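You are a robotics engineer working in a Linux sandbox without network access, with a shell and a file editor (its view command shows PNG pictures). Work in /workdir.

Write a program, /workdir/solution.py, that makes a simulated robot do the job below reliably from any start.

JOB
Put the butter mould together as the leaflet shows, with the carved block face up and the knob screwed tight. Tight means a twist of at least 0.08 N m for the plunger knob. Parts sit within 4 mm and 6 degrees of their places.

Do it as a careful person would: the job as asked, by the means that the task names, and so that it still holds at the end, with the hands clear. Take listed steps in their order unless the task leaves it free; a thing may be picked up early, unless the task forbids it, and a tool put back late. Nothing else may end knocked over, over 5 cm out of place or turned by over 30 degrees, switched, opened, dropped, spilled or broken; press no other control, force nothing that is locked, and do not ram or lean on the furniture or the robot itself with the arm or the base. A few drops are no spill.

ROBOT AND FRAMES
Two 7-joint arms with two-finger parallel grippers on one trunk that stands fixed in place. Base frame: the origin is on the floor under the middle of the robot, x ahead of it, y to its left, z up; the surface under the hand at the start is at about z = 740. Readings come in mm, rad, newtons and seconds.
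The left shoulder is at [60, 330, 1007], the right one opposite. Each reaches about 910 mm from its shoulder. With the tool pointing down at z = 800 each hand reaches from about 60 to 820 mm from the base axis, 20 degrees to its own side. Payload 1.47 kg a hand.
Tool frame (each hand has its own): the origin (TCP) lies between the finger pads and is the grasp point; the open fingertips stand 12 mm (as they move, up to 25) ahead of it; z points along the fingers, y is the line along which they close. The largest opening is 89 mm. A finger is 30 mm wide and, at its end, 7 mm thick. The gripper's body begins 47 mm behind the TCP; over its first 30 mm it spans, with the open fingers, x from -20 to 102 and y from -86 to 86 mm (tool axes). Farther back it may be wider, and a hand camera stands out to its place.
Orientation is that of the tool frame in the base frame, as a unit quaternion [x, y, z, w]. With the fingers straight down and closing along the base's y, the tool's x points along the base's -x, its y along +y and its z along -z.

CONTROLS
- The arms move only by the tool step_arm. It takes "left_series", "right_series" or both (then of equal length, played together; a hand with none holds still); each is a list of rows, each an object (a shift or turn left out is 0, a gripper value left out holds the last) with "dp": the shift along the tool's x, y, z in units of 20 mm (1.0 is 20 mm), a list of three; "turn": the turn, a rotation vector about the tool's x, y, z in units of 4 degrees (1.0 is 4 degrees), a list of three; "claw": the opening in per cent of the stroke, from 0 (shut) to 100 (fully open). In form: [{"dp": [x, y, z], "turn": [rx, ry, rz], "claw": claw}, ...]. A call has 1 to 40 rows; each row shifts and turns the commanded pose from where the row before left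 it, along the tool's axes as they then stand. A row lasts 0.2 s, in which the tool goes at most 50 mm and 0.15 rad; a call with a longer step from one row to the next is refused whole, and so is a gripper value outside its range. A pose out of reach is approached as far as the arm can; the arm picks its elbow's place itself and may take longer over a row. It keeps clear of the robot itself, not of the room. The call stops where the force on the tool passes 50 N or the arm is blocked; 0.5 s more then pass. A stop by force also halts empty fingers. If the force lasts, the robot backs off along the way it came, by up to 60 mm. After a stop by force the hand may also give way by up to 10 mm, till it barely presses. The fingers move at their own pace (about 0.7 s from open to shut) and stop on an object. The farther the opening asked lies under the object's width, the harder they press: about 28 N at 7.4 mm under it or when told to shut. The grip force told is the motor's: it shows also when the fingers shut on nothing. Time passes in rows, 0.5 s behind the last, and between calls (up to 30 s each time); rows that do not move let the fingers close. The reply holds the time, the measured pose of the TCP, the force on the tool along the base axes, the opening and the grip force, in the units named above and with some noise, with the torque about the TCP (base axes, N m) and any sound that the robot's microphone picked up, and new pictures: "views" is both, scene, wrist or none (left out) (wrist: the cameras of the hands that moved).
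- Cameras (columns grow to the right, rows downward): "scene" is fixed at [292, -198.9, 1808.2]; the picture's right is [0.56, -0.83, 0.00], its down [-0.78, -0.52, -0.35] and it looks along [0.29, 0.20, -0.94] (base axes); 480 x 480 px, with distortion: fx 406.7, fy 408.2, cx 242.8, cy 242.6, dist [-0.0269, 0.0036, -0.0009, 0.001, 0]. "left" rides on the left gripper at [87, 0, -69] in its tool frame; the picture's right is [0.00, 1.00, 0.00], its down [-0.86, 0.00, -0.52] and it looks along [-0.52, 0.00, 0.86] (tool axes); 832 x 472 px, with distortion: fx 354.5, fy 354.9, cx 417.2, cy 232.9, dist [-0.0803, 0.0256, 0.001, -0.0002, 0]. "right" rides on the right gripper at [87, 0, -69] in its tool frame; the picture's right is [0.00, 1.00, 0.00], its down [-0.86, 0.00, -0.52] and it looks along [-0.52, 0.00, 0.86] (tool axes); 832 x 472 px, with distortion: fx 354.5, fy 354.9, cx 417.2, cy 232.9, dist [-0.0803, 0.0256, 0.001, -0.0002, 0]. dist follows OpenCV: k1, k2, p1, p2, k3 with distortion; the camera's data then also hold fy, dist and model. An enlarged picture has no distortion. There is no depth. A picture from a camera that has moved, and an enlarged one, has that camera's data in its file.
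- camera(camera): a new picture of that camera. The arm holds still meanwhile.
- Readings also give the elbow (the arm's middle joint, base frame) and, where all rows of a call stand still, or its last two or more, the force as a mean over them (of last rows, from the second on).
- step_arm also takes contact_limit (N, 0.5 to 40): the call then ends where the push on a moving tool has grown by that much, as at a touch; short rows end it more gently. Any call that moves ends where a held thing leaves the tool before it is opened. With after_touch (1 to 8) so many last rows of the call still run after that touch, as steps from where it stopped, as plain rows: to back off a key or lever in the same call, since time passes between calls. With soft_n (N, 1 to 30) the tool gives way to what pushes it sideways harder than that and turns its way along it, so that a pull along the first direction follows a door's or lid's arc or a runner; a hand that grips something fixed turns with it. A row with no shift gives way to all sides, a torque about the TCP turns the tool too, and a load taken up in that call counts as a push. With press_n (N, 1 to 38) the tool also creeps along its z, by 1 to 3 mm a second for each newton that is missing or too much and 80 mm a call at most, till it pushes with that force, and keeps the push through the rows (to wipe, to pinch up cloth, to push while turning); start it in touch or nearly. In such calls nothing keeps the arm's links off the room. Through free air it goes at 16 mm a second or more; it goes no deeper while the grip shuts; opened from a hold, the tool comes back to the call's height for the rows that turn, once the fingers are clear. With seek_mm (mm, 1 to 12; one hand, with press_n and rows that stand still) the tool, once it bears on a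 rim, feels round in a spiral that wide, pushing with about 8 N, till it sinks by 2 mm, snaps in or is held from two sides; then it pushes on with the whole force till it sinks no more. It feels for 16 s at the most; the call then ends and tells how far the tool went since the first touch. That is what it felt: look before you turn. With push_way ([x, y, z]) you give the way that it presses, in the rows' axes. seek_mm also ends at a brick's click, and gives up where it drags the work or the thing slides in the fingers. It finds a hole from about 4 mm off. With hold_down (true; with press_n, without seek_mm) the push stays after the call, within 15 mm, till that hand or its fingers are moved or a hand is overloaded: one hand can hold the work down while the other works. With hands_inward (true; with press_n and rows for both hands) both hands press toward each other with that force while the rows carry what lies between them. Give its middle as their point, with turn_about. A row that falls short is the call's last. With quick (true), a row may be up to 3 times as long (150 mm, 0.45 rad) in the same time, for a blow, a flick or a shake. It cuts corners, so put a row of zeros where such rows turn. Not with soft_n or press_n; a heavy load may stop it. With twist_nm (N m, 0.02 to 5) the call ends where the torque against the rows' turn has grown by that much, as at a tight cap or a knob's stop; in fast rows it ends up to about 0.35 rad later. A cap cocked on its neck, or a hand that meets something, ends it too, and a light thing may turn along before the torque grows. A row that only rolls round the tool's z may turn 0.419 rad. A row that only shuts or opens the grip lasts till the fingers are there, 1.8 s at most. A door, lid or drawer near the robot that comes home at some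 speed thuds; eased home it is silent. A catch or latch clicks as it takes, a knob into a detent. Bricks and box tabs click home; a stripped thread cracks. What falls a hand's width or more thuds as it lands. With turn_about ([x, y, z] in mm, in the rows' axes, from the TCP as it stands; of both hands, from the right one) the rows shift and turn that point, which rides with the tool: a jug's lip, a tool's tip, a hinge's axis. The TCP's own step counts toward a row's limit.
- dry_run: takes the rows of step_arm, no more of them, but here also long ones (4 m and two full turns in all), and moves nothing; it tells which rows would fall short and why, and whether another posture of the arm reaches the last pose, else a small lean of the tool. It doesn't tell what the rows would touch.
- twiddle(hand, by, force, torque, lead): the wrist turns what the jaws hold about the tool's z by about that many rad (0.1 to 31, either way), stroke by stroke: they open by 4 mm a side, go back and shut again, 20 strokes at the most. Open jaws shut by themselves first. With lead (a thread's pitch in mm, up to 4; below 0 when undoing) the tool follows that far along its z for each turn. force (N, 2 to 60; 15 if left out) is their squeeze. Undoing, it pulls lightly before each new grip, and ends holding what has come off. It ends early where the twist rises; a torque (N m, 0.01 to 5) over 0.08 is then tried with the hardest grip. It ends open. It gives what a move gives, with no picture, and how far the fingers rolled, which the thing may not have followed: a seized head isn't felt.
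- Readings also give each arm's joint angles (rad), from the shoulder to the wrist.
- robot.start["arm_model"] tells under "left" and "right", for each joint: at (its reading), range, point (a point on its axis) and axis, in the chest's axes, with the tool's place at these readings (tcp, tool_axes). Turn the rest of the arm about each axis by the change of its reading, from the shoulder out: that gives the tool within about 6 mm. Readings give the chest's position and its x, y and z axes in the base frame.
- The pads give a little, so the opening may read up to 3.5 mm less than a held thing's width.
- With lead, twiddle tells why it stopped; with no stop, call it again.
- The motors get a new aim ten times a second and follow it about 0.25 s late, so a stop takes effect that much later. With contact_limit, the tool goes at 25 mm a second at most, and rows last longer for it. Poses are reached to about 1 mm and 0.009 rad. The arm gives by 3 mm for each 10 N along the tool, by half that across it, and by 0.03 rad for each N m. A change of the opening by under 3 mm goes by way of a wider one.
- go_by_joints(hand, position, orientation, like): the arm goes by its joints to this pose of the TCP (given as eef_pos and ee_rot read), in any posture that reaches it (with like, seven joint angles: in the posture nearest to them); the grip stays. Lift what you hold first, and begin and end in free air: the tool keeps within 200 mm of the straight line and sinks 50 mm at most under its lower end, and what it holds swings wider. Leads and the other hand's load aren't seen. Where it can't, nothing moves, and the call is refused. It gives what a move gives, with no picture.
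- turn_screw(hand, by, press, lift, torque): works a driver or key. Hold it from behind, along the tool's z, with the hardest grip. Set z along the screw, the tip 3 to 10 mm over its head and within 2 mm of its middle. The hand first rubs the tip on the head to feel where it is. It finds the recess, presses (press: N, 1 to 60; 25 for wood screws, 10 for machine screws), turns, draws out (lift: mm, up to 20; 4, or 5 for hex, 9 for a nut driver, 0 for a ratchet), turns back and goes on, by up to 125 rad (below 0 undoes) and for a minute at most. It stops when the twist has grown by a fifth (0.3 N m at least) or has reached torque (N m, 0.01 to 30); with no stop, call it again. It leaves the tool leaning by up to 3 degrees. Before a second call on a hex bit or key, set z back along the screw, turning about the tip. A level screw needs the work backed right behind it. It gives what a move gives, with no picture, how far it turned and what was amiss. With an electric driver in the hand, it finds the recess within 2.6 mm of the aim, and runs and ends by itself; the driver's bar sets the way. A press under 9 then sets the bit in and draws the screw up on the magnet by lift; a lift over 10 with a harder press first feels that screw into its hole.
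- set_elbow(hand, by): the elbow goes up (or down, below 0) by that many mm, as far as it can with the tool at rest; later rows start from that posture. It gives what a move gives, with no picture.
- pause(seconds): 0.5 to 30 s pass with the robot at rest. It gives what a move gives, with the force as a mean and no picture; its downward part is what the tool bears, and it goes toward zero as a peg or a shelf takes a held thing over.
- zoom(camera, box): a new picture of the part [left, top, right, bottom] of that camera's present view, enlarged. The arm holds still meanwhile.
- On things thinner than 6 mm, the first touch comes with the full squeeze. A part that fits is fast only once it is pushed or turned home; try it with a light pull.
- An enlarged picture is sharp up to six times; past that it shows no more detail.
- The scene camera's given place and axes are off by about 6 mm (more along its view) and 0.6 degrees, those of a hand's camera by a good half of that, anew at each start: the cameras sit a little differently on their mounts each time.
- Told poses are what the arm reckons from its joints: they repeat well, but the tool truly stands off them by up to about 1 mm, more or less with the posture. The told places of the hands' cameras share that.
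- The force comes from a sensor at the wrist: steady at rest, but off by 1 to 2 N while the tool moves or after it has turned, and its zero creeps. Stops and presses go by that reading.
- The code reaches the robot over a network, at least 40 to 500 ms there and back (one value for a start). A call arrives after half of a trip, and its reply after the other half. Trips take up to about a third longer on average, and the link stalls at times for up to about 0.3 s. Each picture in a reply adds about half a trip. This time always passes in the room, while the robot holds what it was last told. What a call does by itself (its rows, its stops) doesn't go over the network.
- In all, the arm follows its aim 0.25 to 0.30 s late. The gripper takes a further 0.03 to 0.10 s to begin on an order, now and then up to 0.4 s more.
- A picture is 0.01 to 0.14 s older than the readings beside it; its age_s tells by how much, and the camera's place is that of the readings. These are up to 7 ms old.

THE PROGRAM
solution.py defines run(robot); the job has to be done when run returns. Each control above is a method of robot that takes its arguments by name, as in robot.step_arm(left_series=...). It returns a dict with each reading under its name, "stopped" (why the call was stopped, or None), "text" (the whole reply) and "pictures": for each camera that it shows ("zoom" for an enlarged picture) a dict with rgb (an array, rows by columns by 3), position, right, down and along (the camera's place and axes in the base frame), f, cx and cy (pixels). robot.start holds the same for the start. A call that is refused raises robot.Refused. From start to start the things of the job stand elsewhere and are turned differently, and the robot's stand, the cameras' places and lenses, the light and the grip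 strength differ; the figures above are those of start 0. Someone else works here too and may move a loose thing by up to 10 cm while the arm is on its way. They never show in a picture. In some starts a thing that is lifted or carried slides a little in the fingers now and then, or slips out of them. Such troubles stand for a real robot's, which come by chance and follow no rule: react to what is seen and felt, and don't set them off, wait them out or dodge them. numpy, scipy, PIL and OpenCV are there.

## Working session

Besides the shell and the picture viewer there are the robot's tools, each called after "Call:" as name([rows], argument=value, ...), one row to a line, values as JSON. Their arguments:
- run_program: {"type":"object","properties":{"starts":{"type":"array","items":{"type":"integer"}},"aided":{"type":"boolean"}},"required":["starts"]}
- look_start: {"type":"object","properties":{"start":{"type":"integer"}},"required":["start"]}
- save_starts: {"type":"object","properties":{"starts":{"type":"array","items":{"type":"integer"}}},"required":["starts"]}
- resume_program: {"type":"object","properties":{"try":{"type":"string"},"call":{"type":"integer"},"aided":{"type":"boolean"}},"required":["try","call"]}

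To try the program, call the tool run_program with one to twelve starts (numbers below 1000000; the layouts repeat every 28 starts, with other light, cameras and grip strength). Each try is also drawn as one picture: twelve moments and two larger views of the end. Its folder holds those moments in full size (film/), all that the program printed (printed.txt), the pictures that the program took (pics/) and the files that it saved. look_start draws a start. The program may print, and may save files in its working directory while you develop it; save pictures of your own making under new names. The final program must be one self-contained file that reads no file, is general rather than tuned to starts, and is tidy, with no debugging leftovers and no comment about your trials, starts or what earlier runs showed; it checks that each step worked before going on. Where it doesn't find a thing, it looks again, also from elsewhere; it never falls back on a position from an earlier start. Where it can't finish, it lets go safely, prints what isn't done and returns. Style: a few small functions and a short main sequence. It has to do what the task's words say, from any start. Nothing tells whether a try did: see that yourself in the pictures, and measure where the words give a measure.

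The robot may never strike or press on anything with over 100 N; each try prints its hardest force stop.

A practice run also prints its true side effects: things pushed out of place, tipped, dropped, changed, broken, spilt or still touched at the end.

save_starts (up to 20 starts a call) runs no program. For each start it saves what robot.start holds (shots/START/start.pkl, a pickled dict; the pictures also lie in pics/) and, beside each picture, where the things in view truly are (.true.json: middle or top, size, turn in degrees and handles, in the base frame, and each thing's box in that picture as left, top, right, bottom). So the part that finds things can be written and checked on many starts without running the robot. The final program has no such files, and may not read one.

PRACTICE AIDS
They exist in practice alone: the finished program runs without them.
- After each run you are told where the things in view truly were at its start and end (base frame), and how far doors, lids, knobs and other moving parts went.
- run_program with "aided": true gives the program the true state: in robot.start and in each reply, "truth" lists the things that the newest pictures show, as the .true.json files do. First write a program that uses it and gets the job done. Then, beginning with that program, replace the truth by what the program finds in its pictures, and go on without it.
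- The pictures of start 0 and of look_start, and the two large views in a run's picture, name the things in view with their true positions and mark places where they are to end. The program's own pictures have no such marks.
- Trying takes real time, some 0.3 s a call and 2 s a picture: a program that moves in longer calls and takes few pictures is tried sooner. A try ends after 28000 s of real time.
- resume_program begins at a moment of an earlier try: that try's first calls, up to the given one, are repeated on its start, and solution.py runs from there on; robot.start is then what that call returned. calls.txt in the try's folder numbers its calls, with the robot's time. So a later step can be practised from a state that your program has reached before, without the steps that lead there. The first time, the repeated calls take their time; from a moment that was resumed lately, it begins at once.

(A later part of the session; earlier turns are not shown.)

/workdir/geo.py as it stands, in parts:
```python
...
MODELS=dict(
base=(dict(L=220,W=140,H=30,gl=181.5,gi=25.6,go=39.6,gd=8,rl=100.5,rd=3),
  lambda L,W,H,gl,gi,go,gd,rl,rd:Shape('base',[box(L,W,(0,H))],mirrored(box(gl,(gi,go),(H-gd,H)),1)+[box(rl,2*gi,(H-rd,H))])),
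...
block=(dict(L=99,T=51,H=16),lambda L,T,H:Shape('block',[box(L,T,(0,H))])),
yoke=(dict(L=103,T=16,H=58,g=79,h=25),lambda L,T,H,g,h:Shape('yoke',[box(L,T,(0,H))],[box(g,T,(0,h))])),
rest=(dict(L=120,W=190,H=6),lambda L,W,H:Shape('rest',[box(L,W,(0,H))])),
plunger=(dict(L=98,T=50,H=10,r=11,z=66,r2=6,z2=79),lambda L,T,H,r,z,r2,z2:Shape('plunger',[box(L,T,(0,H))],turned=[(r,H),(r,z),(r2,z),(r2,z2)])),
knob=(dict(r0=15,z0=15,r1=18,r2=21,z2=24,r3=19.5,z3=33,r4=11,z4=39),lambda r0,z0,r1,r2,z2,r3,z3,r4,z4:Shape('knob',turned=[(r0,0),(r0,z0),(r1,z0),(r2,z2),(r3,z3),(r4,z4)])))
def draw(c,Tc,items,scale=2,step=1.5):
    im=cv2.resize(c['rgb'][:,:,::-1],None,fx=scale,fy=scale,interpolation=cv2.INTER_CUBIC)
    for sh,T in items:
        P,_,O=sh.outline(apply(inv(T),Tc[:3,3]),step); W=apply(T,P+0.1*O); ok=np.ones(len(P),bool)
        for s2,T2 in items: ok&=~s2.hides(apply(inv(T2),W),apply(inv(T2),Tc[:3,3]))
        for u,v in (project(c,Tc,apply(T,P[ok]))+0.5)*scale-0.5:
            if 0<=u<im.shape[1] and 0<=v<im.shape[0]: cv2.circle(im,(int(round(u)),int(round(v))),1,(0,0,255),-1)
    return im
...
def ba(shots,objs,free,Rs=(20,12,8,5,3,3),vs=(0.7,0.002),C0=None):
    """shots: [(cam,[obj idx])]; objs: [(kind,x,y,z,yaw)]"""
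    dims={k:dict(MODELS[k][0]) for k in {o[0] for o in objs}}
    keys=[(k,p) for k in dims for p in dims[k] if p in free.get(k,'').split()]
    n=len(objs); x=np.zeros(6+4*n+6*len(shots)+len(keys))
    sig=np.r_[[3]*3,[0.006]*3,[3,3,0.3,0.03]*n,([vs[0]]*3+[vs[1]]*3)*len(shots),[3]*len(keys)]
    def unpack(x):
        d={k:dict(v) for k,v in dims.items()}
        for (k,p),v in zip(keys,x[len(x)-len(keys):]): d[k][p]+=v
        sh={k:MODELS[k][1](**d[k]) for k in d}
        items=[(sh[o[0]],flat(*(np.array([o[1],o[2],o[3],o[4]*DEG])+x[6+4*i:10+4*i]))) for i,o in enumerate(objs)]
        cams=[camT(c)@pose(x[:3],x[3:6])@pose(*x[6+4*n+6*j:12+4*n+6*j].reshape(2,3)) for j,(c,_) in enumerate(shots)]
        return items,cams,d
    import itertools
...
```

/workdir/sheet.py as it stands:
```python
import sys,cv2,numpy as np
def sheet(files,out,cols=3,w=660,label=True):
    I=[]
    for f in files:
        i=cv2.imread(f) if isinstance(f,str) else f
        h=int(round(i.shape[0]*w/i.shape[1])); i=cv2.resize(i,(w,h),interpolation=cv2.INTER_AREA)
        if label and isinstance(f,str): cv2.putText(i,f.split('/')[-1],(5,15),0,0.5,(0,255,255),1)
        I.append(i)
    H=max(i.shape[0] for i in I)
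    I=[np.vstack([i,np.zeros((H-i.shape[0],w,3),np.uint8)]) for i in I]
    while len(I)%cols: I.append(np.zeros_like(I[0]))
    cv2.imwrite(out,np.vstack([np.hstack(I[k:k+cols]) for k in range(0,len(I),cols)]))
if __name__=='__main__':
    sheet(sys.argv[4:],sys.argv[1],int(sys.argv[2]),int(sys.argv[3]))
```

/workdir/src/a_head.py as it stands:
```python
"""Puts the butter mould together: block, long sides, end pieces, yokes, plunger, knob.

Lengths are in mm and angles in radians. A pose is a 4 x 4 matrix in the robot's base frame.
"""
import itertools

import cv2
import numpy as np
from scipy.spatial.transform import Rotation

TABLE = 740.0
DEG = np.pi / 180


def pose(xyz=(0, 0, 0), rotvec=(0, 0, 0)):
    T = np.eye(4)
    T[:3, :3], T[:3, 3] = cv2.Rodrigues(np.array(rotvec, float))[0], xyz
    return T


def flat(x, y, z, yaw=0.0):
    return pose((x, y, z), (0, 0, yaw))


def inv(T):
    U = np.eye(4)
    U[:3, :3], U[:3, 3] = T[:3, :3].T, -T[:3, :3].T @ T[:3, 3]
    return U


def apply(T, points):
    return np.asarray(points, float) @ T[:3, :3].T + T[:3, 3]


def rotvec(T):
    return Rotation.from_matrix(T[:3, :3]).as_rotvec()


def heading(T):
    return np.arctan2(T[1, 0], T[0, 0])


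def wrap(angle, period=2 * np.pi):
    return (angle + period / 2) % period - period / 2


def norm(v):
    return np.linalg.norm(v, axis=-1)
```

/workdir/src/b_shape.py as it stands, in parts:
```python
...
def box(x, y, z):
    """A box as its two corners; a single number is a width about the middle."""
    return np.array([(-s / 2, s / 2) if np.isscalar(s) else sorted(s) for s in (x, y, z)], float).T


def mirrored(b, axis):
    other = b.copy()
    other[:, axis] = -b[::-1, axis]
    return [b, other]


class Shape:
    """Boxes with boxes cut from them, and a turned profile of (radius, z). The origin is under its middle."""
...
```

View /workdir/v/a.png

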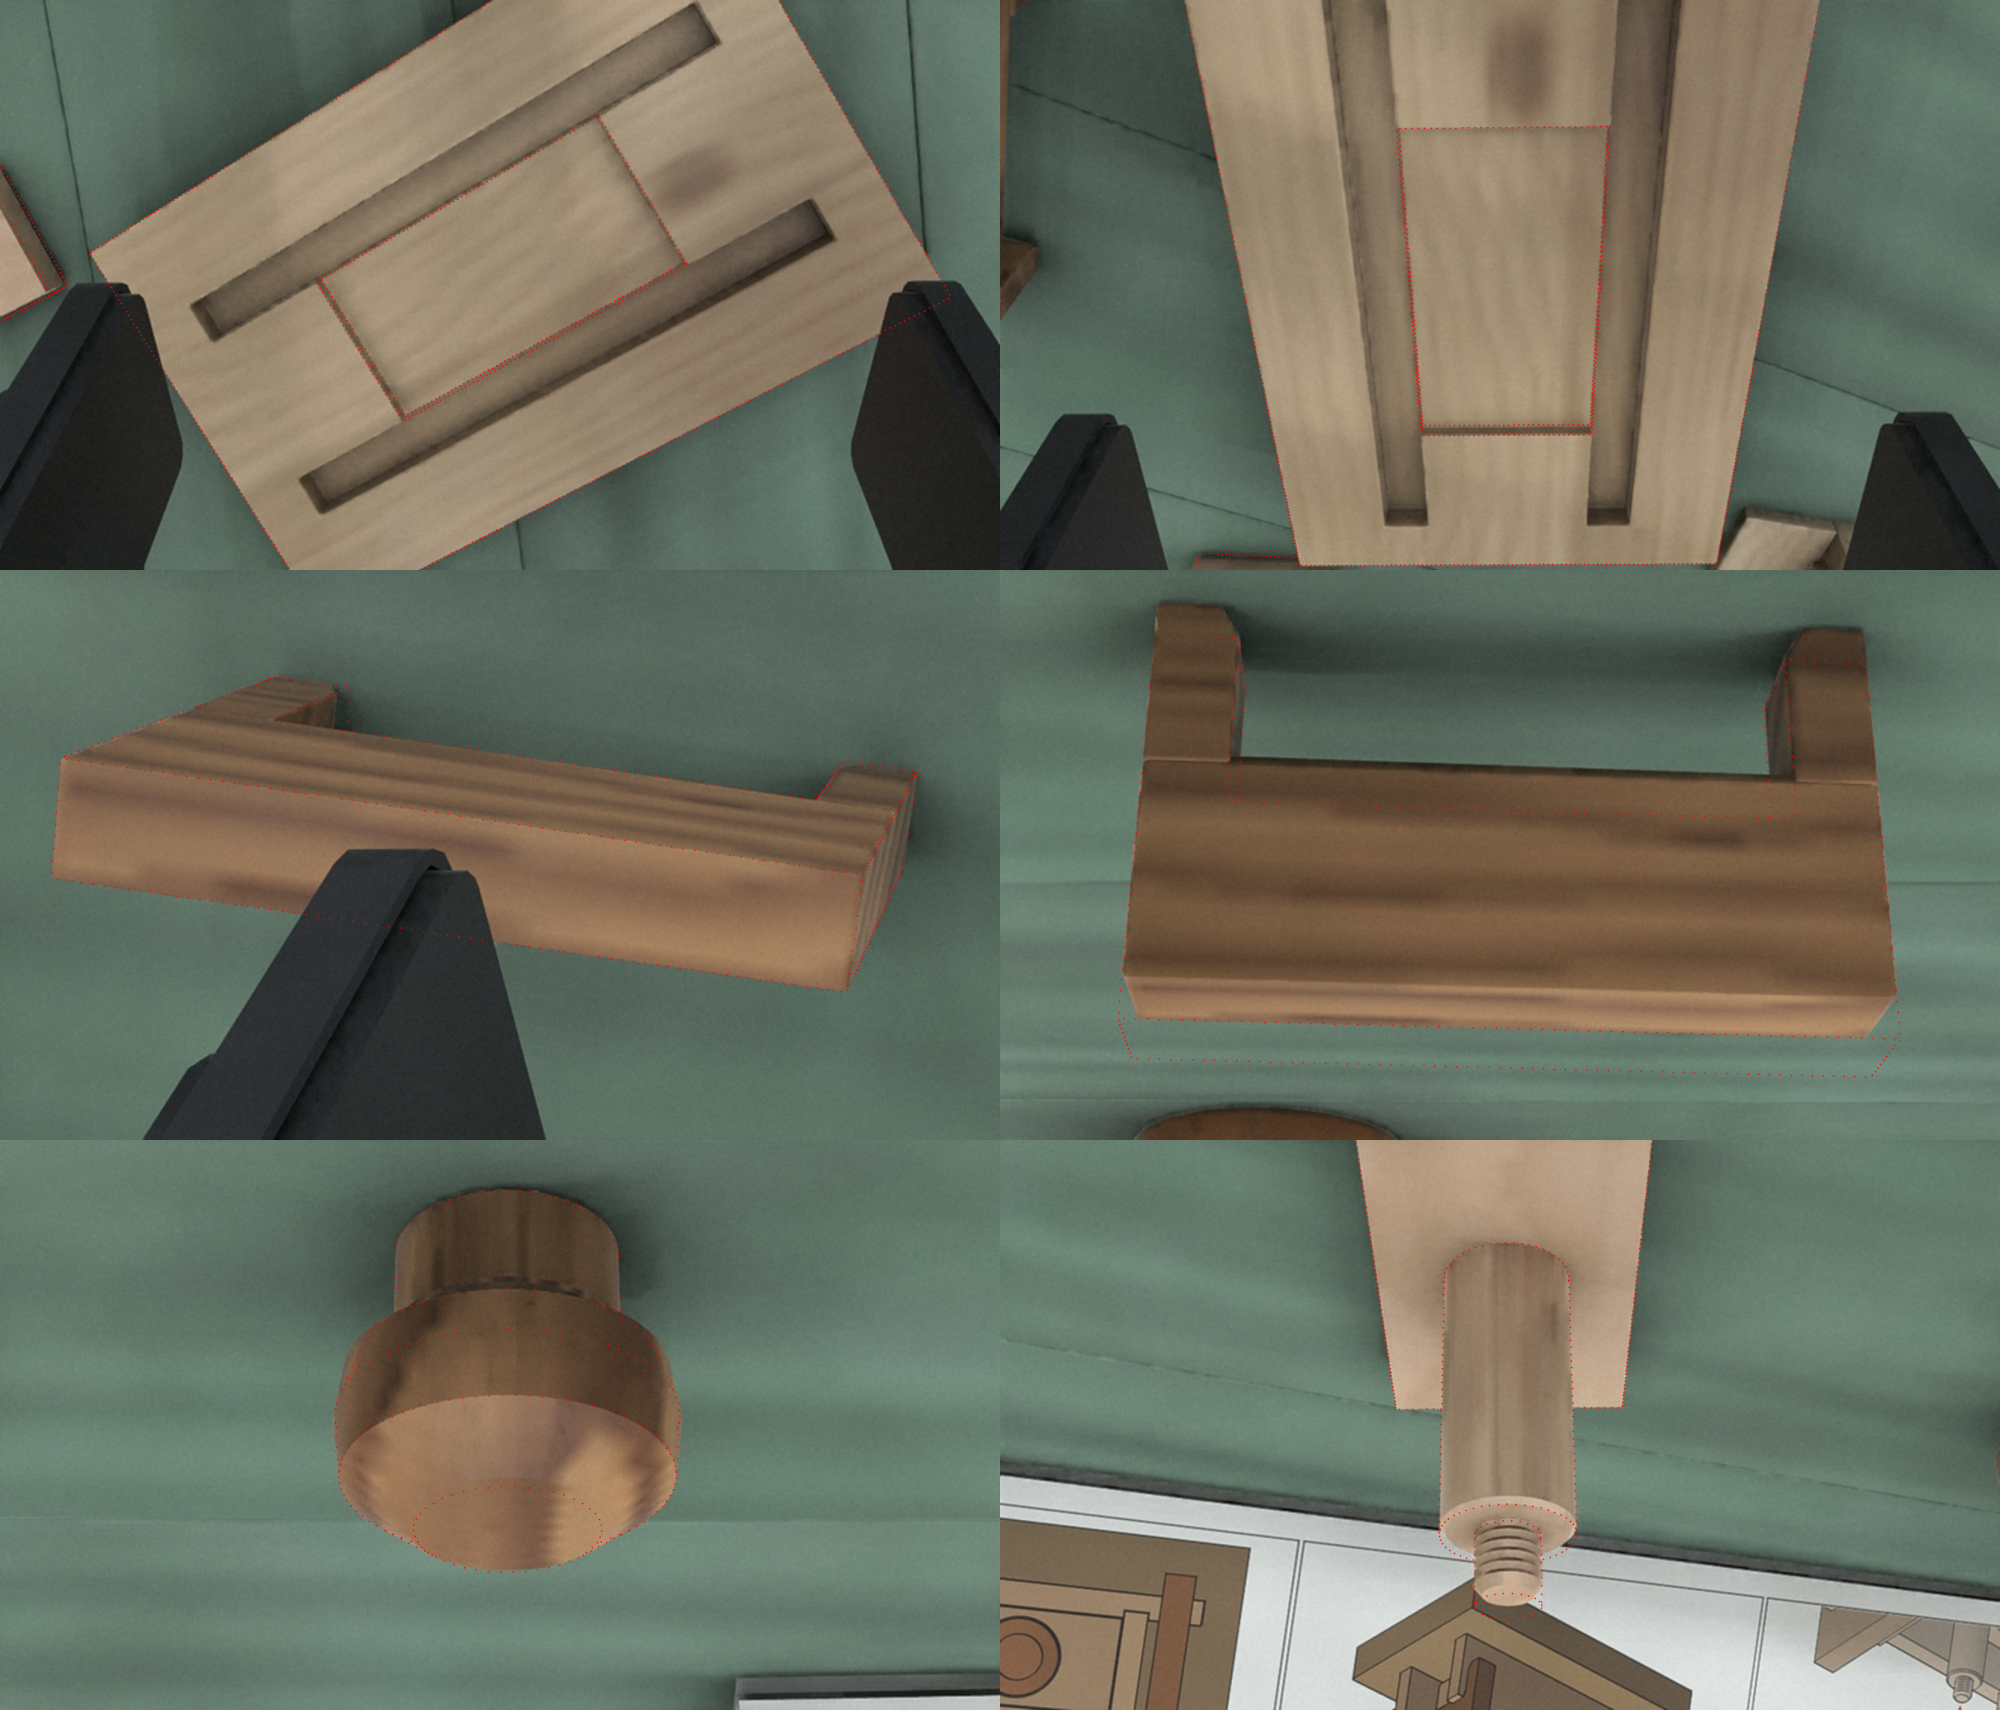

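```bash
cd /workdir; sed -i 's/^    sig=np.r_/    if C0 is not None: x[:3]=C0\n    sig=np.r_/; s/gd=8,rl=100.5,rd=3/gd=10,rl=100.8,rd=4/; s/g=79,h=25/g=79,h=26/; s/r=11,z=66,r2=6,z2=79/r=12,z=64,r2=5.5,z2=78.5/; s/dict(r0=15,z0=15,r1=18,r2=21,z2=24,r3=19.5,z3=33/dict(r0=14,z0=17,r1=18.5,r2=21,z2=25,r3=20,z3=32.3/' geo.py
cat > geo1.py <<'EOF'
exec(open('geo.py').read())
from sheet import sheet
S=[s[2] for s in pickle.load(open('runs/005_start9/shots.pkl','rb'))]
objs=[('base',481,-1,740,-155.5),('yoke',682,-432,740,86),('knob',695,-205,740,0),('plunger',694,-10,740,20.5),('block',569,-234,740,-18)]
ids=[0,0,0,1,1,1,2,2,3,3,4,4]
shots=[(S[j],[ids[j]]) for j in range(12)]
items,cams=ba(shots,objs,dict(base='gl gi go gd rl rd',yoke='L T g h',block='T L',plunger='T L H r z r2 z2',knob='r0 r1 r2 r3 z0 z2 z3 r4'),Rs=(14,13,13,6,4,4,3),C0=[0,4.7,-5.3],vs=(0.5,0.001))
A=[draw(shots[j][0],cams[j],items) for j in [0,4]]
objs=[('side',657,206,746,101),('side',706,215,746,101),('end',559,187,746,-79),('end',608,197,746,-79),('rest',632,201,740,-79),('base',481,-1,740,-155.5)]
shots=[(S[j],[0,1,2,3,4,5]) for j in range(12,19)]
items,cams=ba(shots,objs,dict(side='L T s0 s1 sd sb n0 n1 nd',end='L T',base='gd rd'),Rs=(30,25,20,14,13,6,4,4,3),vs=(0.5,0.001))
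sheet(A+[draw(shots[j][0],cams[j],items) for j in [1,6]],'v/a.png',2,900)
EOF
export OMP_NUM_THREADS=1; time python3 geo1.py
```

```text
mad 0.178889251377919 mount [-0.17  6.47 -5.65] [ 0.16 -0.18  0.15]
obj [[ 0.48  0.04 -0.13  0.04]
 [ 0.75 -0.34 -0.15 -0.11]
 [ 1.12  0.02  0.01 -0.  ]
 [ 1.53  0.57  0.07  0.05]
 [ 0.41 -0.51 -0.04  0.16]]
views [[ 0.07  0.05 -0.19 -0.01  0.03 -0.  ]
 [-0.03  0.01 -0.03 -0.02  0.01 -0.01]
 [-0.05  0.09 -0.1   0.02 -0.01  0.02]
 [ 0.26 -0.46 -0.15  0.02  0.01 -0.01]
 [-0.21  0.33  0.15 -0.01 -0.01  0.01]
 [-0.07  0.17  0.12  0.   -0.01 -0.  ]
 [-0.2  -0.08  0.08  0.   -0.01 -0.  ]
 [ 0.2   0.06 -0.03 -0.    0.01  0.  ]
 [-0.13  0.11 -0.04 -0.01 -0.02 -0.01]
 [ 0.15 -0.28  0.06  0.01  0.   -0.  ]
 [ 0.15  0.02  0.08 -0.    0.01  0.  ]
 [-0.13  0.15 -0.1  -0.   -0.    0.01]]
knob {'r0': 14.16, 'z0': 17.34, 'r1': 18.77, 'r2': 21.11, 'z2': 24.84, 'r3': 20.11, 'z3': 32.37, 'r4': 10.99, 'z4': 39.0}
plunger {'L': 98.98, 'T': 50.77, 'H': 11.28, 'r': 12.16, 'z': 64.85, 'r2': 5.68, 'z2': 78.61}
block {'L': 98.93, 'T': 50.99, 'H': 16.0}
yoke {'L': 102.8, 'T': 16.1, 'H': 58.0, 'g': 79.23, 'h': 26.16}
base {'L': 220.0, 'W': 140.0, 'H': 30.0, 'gl': 181.42, 'gi': 25.4, 'go': 39.66, 'gd': 10.29, 'rl': 100.75, 'rd': 4.02}
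mad 0.2297173947040735 mount [-0.75 -1.24  0.59] [-0.02  0.01  0.03]
obj [[ 0.38  1.53 -0.07 -0.34]
 [ 0.58  1.85 -0.13 -0.33]
 [-0.15  2.03  0.3  -0.35]
 [ 0.09  1.23  0.22 -0.27]
 [ 0.48  1.86 -0.27 -0.35]
 [ 0.56  1.47 -0.    0.05]]
views [[ 0.18 -0.27  0.54  0.02  0.02  0.01]
 [-0.28 -0.29 -0.04  0.02 -0.03  0.03]
 [-0.15 -0.21  0.48  0.01  0.   -0.  ]
 [ 0.49  0.11 -0.14  0.02  0.03  0.  ]
 [ 0.11 -0.05  0.18 -0.03  0.   -0.02]
 [-0.8   0.33 -0.53 -0.02 -0.06 -0.04]
 [ 0.43  0.34 -0.47 -0.02  0.03  0.02]]
side {'L': 180.02, 'T': 12.93, 'H': 60.0, 's0': 49.64, 's1': 62.56, 'sd': 3.97, 'sb': 8.58, 'n0': 67.45, 'n1': 84.72, 'nd': 5.11}
end {'L': 58.75, 'T': 12.03, 'H': 64.0}
base {'L': 220.0, 'W': 140.0, 'H': 30.0, 'gl': 181.5, 'gi': 25.6, 'go': 39.6, 'gd': 10.73, 'rl': 100.8, 'rd': 3.86}
rest {'L': 120.0, 'W': 190.0, 'H': 6.0}
real	1m37.186s
user	1m36.960s
sys	0m0.296s
```

View /workdir/v/a.png

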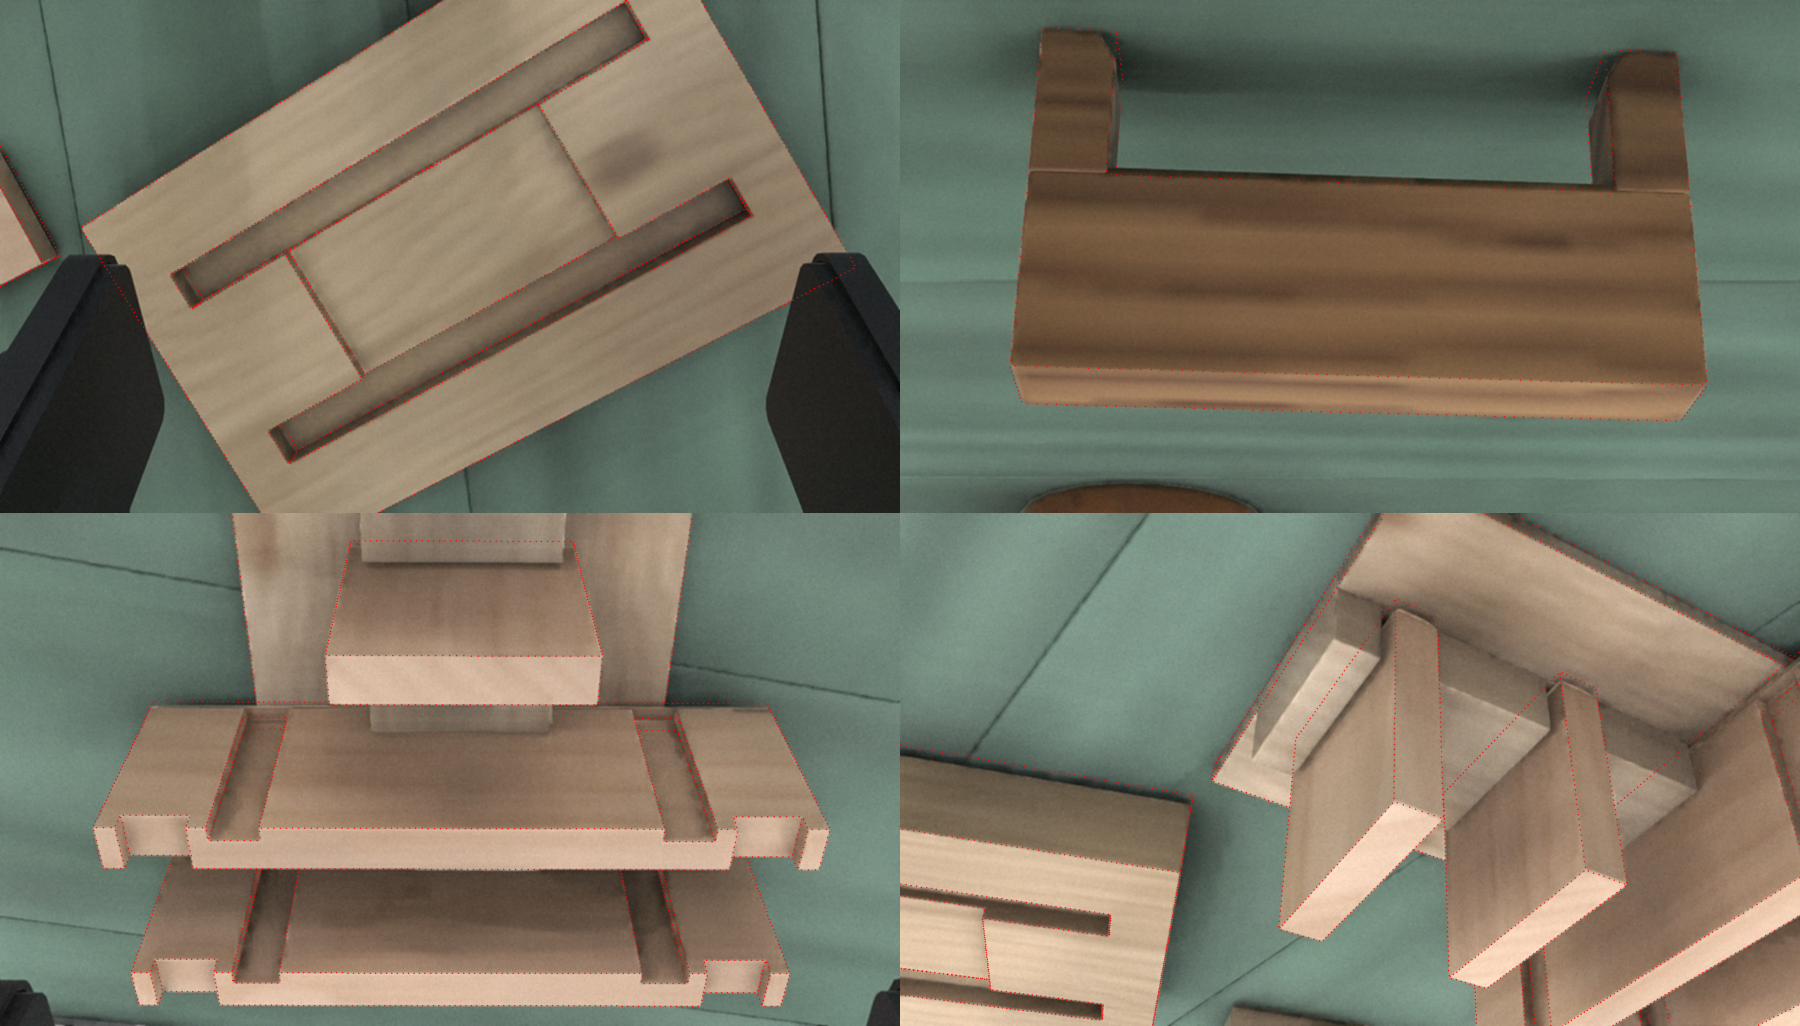

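```bash
cd /workdir; cat >> src/b_shape.py <<'EOF'
BASE = Shape("base", [box(220, 140, (0, 30))],
             mirrored(box(181.4, (25.4, 39.6), (20, 30)), 1) + [box(100.7, 50.8, (26, 30))])
REST = Shape("rest", [box(120, 190, (0, 6)), box(50, 190, (6, 24))],
             [box(50, (y - 7.2, y + 7.2), (6, 24)) for y in (-75, -25, 25, 75)])
BLOCK = Shape("block", [box(99, 51, (0, 16))])
SIDE = Shape("side", [box(180, 13, (0, 60))],
             mirrored(box((49.6, 62.6), (2.5, 6.5), (10, 60)), 0) + mirrored(box((67.4, 84.7), 13, (55, 60)), 0))
END = Shape("end piece", [box(58.8, 12, (0, 64))])
YOKE = Shape("yoke", [box(102.8, 16, (0, 58))], [box(79.2, 16, (0, 26))])
PLUNGER = Shape("plunger", [box(98.6, 50.6, (0, 10))], turned=[(12, 10), (12, 65), (5.6, 65), (5.6, 78.6)])
KNOB = Shape("knob", turned=[(14, 0), (14, 17.3), (18.8, 17.3), (21, 24.8), (20, 32.4), (11, 39)])


EOF
cat > src/d_arm.py <<'EOF'
# ---------------------------------------------------------------- arms

STRETCH = 640.0
OPEN = 88.8


class Trouble(Exception):
    """A step did not go as planned."""


def tool_pose(xyz, yaw, tilt=0.0):
    """Fingers down, the tool's x (the camera's side) heading yaw; with tilt the fingers point towards that side."""
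    return flat(*xyz, yaw) @ pose(rotvec=(np.pi, 0, 0)) @ pose(rotvec=(0, tilt, 0))


def lifted(T, height):
    return pose((0, 0, height)) @ T


def fingertip(opening):
    """How far the fingertips stand ahead of the TCP."""
    return np.sqrt(55 ** 2 - (opening / 2 - 8) ** 2) - 29.5


class Arm:
    def __init__(self, robot, name):
        self.robot, self.name, self.reading = robot, name, robot.start
        self.shoulder = np.add(robot.start["chest position"], robot.start["arm_model"][name]["point"][1])
        self.outward = np.sign(self.shoulder[1])
        self.mount = np.eye(4)
        self.aim = self.tool

    @property
    def tool(self):
        turn = Rotation.from_quat(self.reading[self.name + "_ee_rot"])
        return pose(self.reading[self.name + "_eef_pos"], turn.as_rotvec())

    @property
    def opening(self):
        return self.reading[self.name + "_grip_width"]

    def call(self, control, **arguments):
        self.reading = getattr(self.robot, control)(**arguments)
        return self.reading["stopped"]

    def step(self, rows, **options):
        return self.call("step_arm", **{self.name + "_series": rows}, **options)

    def unrolled(self, xyz, axis):
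        """The tool's pose with this place and axis when the last joint is at its middle."""
        out = (xyz - 247 * axis - self.shoulder) * (1, 1, 0)
        y = np.cross(axis, out / norm(out) - (0, 0, 0.45))
        T = pose(xyz)
        T[:3, :3] = np.c_[np.cross(y, axis) / norm(y), y / norm(y), axis]
        return T

    def roll(self, T):
        return heading(inv(self.unrolled(T[:3, 3], T[:3, 2])) @ T)

    def wrist(self, T):
        return apply(self.unrolled(T[:3, 3], T[:3, 2]), (-76, 0, -247))

    def stretch(self, T):
        return norm(self.wrist(T) - self.shoulder)

    def reaches(self, T, spare=0):
        return self.stretch(T) < STRETCH - spare and abs(self.roll(T)) < 140 * DEG

    def path(self, goal, pace):
        """Poses along the straight line to the goal, turning the way that the last joint allows."""
        start = self.aim
        rolls = np.array([self.roll(start), self.roll(goal)])
        turn = abs(rolls[1] - rolls[0]) + norm(rotvec(inv(start) @ goal))
        n = int(max(norm(goal[:3, 3] - start[:3, 3]) / pace, turn / min(0.2, pace / 100))) + 1
        while True:
            poses = [start]
            for s in np.arange(1, n + 1) / n:
                between = (1 - s) * start + s * goal
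                T = self.unrolled(between[:3, 3], between[:3, 2] / norm(between[:3, 2]))
                poses.append(T @ flat(0, 0, 0, rolls @ (1 - s, s)))
            if max(norm(rotvec(inv(a) @ b)) for a, b in zip(poses, poses[1:])) < 0.145:
                return poses
            n += 1 + n // 8

    def move(self, goal, pace=35, opening=None, touch=None):
        """Goes to the goal. With touch (N) it returns whether it met something on the way."""
        poses = self.path(goal, pace)
        grip = {} if opening is None else {"claw": float(np.clip(100 * opening / OPEN, 0, 100))}
        rows = [{"dp": (d[:3, 3] / 20).tolist(), "turn": (rotvec(d) / (4 * DEG)).tolist(), **grip}
                for d in (inv(a) @ b for a, b in zip(poses, poses[1:]))]
        for first in range(0, len(rows), 40):
            stopped = self.step(rows[first:first + 40], **({"contact_limit": touch} if touch else {}))
            if stopped and touch and "as much as was asked" in stopped:
                way = goal[:3, 3] - poses[0][:3, 3]
                share = np.clip((self.tool - poses[0])[:3, 3] @ way / (way @ way), 0, 1)
                self.aim = poses[int(round(share * len(rows)))].copy()
                self.aim[:3, 3] = poses[0][:3, 3] + share * way
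                return True
            if stopped:
                self.aim = self.tool
                raise Trouble(f"the {self.name} arm stopped: {stopped}")
        self.aim, off = goal, inv(goal) @ self.tool
        if norm(off[:3, 3]) > 6 or norm(rotvec(off)) > 3 * DEG:
            self.aim = self.tool
            raise Trouble(f"the {self.name} arm fell short of its aim")
        return False

    def grip(self, opening):
        self.step([{"claw": float(np.clip(100 * opening / OPEN, 0, 100))}, {}])

    def unwind(self):
        """Goes, from free air, to its resting place beside the work, with the elbow up."""
        goal = tool_pose((400, 430 * self.outward, 1030), 0)
        self.call("go_by_joints", hand=self.name, position=goal[:3, 3].tolist(),
                  orientation=Rotation.from_matrix(goal[:3, :3]).as_quat().tolist(), like=[0, -0.3, 0, 2.1, 0, 1.3, 0])
        self.aim = goal


EOF
cat > main.py <<'EOF'
import pickle,time
SURVEY=[((600,350,1040),0,25),((480,420,1060),90,0),((600,100,1040),-23,28),((480,-120,1060),-100,15)]
def run(robot):
    t0=time.time()
    arms=[Arm(robot,n) for n in ('left','right')]
    for a in arms: a.unwind()
    out=[]
    for a in arms:
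        for (x,y,z),yaw,tilt in SURVEY:
            T=tool_pose((x,y*a.outward,z),yaw*a.outward*DEG,tilt*DEG)
            a.move(T,opening=10,pace=45)
            a.call('camera',camera=a.name)
            out.append((a.name,a.reading))
            if 0: print(a.name,a.stretch(T).round(),a.roll(T).round(2),a.reading[a.name+'_joint angles'])
        a.unwind()
    pickle.dump(out,open('survey.pkl','wb'))
    print(time.time()-t0,[t for n,r in out for t in r['truth'] if t['name']=='leaflet'][:1])
EOF
cat src/a_head.py src/b_shape.py src/d_arm.py main.py | sed 's/if 0: print/print/' > solution.py
```

```text
(no output)
```

Call:
run_program(starts=[4], aided=true)

```text
start 4: the program crashed; ended at 9 s after 4 calls; force stops 0; side effects: none; picture: runs/009_start4/film.png
truly, at the start (base frame, mm): mould base middle [441.0, 136.0, 755.0], turned 4.0 degrees; carved block middle [671.0, -55.0, 748.0], turned -144.0 degrees; long side middle [534.0, 328.0, 776.0], turned 96.0 degrees; end piece middle [435.0, 317.0, 778.0], turned -84.0 degrees; mould yoke middle [538.0, -64.0, 769.0], turned 100.0 degrees; long side middle [584.0, 334.0, 776.0], turned 96.0 degrees; end piece middle [485.0, 323.0, 778.0], turned -84.0 degrees; mould yoke middle [443.0, -89.0, 769.0], turned -94.0 degrees; butter plunger middle [705.0, -193.0, 779.0], turned 13.0 degrees; plunger knob middle [611.0, 104.0, 759.0], turned 118.0 degrees; drying rest middle [510.0, 325.0, 752.0], turned -84.0 degrees
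truly, at the end (base frame, mm): mould base middle [441.0, 136.0, 755.0], turned 4.0 degrees; carved block middle [671.0, -55.0, 748.0], turned -144.0 degrees; long side middle [534.0, 328.0, 776.0], turned 96.0 degrees; end piece middle [435.0, 317.0, 778.0], turned -84.0 degrees; mould yoke middle [538.0, -64.0, 769.0], turned 100.0 degrees; long side middle [584.0, 334.0, 776.0], turned 96.0 degrees; end piece middle [485.0, 323.0, 778.0], turned -84.0 degrees; mould yoke middle [443.0, -89.0, 769.0], turned -94.0 degrees; butter plunger middle [705.0, -193.0, 779.0], turned 13.0 degrees; plunger knob middle [611.0, 104.0, 759.0], turned 118.0 degrees; drying rest middle [510.0, 325.0, 752.0], turned -84.0 degrees
Traceback (most recent call last):
  File "solution.py", line 281, in run
    print(a.name,a.stretch(T).round(),a.roll(T).round(2),a.reading[a.name+'_joint angles'])
                                                         ~~~~~~~~~^^^^^^^^^^^^^^^^^^^^^^^^
KeyError: 'left_joint angles'
```

```bash
cd /workdir; sed -i 's/        self.reading = getattr(self.robot, control)(\*\*arguments)/        self.reading = {**self.reading, **getattr(self.robot, control)(**arguments)}/' src/d_arm.py
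cat src/a_head.py src/b_shape.py src/d_arm.py main.py | sed 's/if 0: print/print/' > solution.py
```

```text
(no output)
```

Call:
run_program(starts=[4], aided=true)

```text
start 4: the program ran to its end; ended at 44 s after 20 calls; force stops 0; side effects: none; picture: runs/010_start4/film.png
truly, at the start (base frame, mm): mould base middle [441.0, 136.0, 755.0], turned 4.0 degrees; carved block middle [671.0, -55.0, 748.0], turned -144.0 degrees; long side middle [534.0, 328.0, 776.0], turned 96.0 degrees; end piece middle [435.0, 317.0, 778.0], turned -84.0 degrees; mould yoke middle [538.0, -64.0, 769.0], turned 100.0 degrees; long side middle [584.0, 334.0, 776.0], turned 96.0 degrees; end piece middle [485.0, 323.0, 778.0], turned -84.0 degrees; mould yoke middle [443.0, -89.0, 769.0], turned -94.0 degrees; butter plunger middle [705.0, -193.0, 779.0], turned 13.0 degrees; plunger knob middle [611.0, 104.0, 759.0], turned 118.0 degrees; drying rest middle [510.0, 325.0, 752.0], turned -84.0 degrees
truly, at the end (base frame, mm): mould base middle [441.0, 136.0, 755.0], turned 4.0 degrees; carved block middle [671.0, -55.0, 748.0], turned -144.0 degrees; long side middle [534.0, 328.0, 776.0], turned 96.0 degrees; end piece middle [435.0, 317.0, 778.0], turned -84.0 degrees; mould yoke middle [538.0, -64.0, 769.0], turned 100.0 degrees; long side middle [584.0, 334.0, 776.0], turned 96.0 degrees; end piece middle [485.0, 323.0, 778.0], turned -84.0 degrees; mould yoke middle [443.0, -89.0, 769.0], turned -94.0 degrees; butter plunger middle [705.0, -193.0, 779.0], turned 13.0 degrees; plunger knob middle [611.0, 104.0, 759.0], turned 118.0 degrees; drying rest middle [510.0, 325.0, 752.0], turned -84.0 degrees
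left 431.0 0.06 [0.002, -0.099, -0.047, 2.098, 0.024, 0.709, -0.058]
left 464.0 -1.36 [-0.18, -0.173, -0.03, 1.963, -0.005, 1.346, 1.363]
left 458.0 -0.0 [0.202, 0.031, 0.204, 1.983, -0.012, 0.637, 0.01]
left 579.0 1.14 [0.379, 0.394, 0.475, 1.361, 0.038, 1.267, -0.949]
right 431.0 -0.06 [-0.007, -0.094, -0.035, 2.093, 0.024, 0.712, -0.054]
right 464.0 1.36 [-0.188, -0.171, -0.021, 1.96, -0.002, 1.349, 1.36]
right 458.0 0.0 [0.194, 0.031, 0.211, 1.981, -0.016, 0.642, 0.01]
right 579.0 -1.14 [0.377, 0.398, 0.48, 1.356, 0.033, 1.269, -0.948]
55.58710503578186 [{'name': 'leaflet', 'centre': [924.0, 6.0, 873.0], 'size': [420.0, 193.0, 265.0], 'yaw': -88.0, 'tilt': 0, 'foot_top_z': [740.0, 1005.0]}]
```

```bash
cd /workdir; cat src/a_head.py src/b_shape.py src/d_arm.py main.py > solution.py
```

```text
(no output)
```

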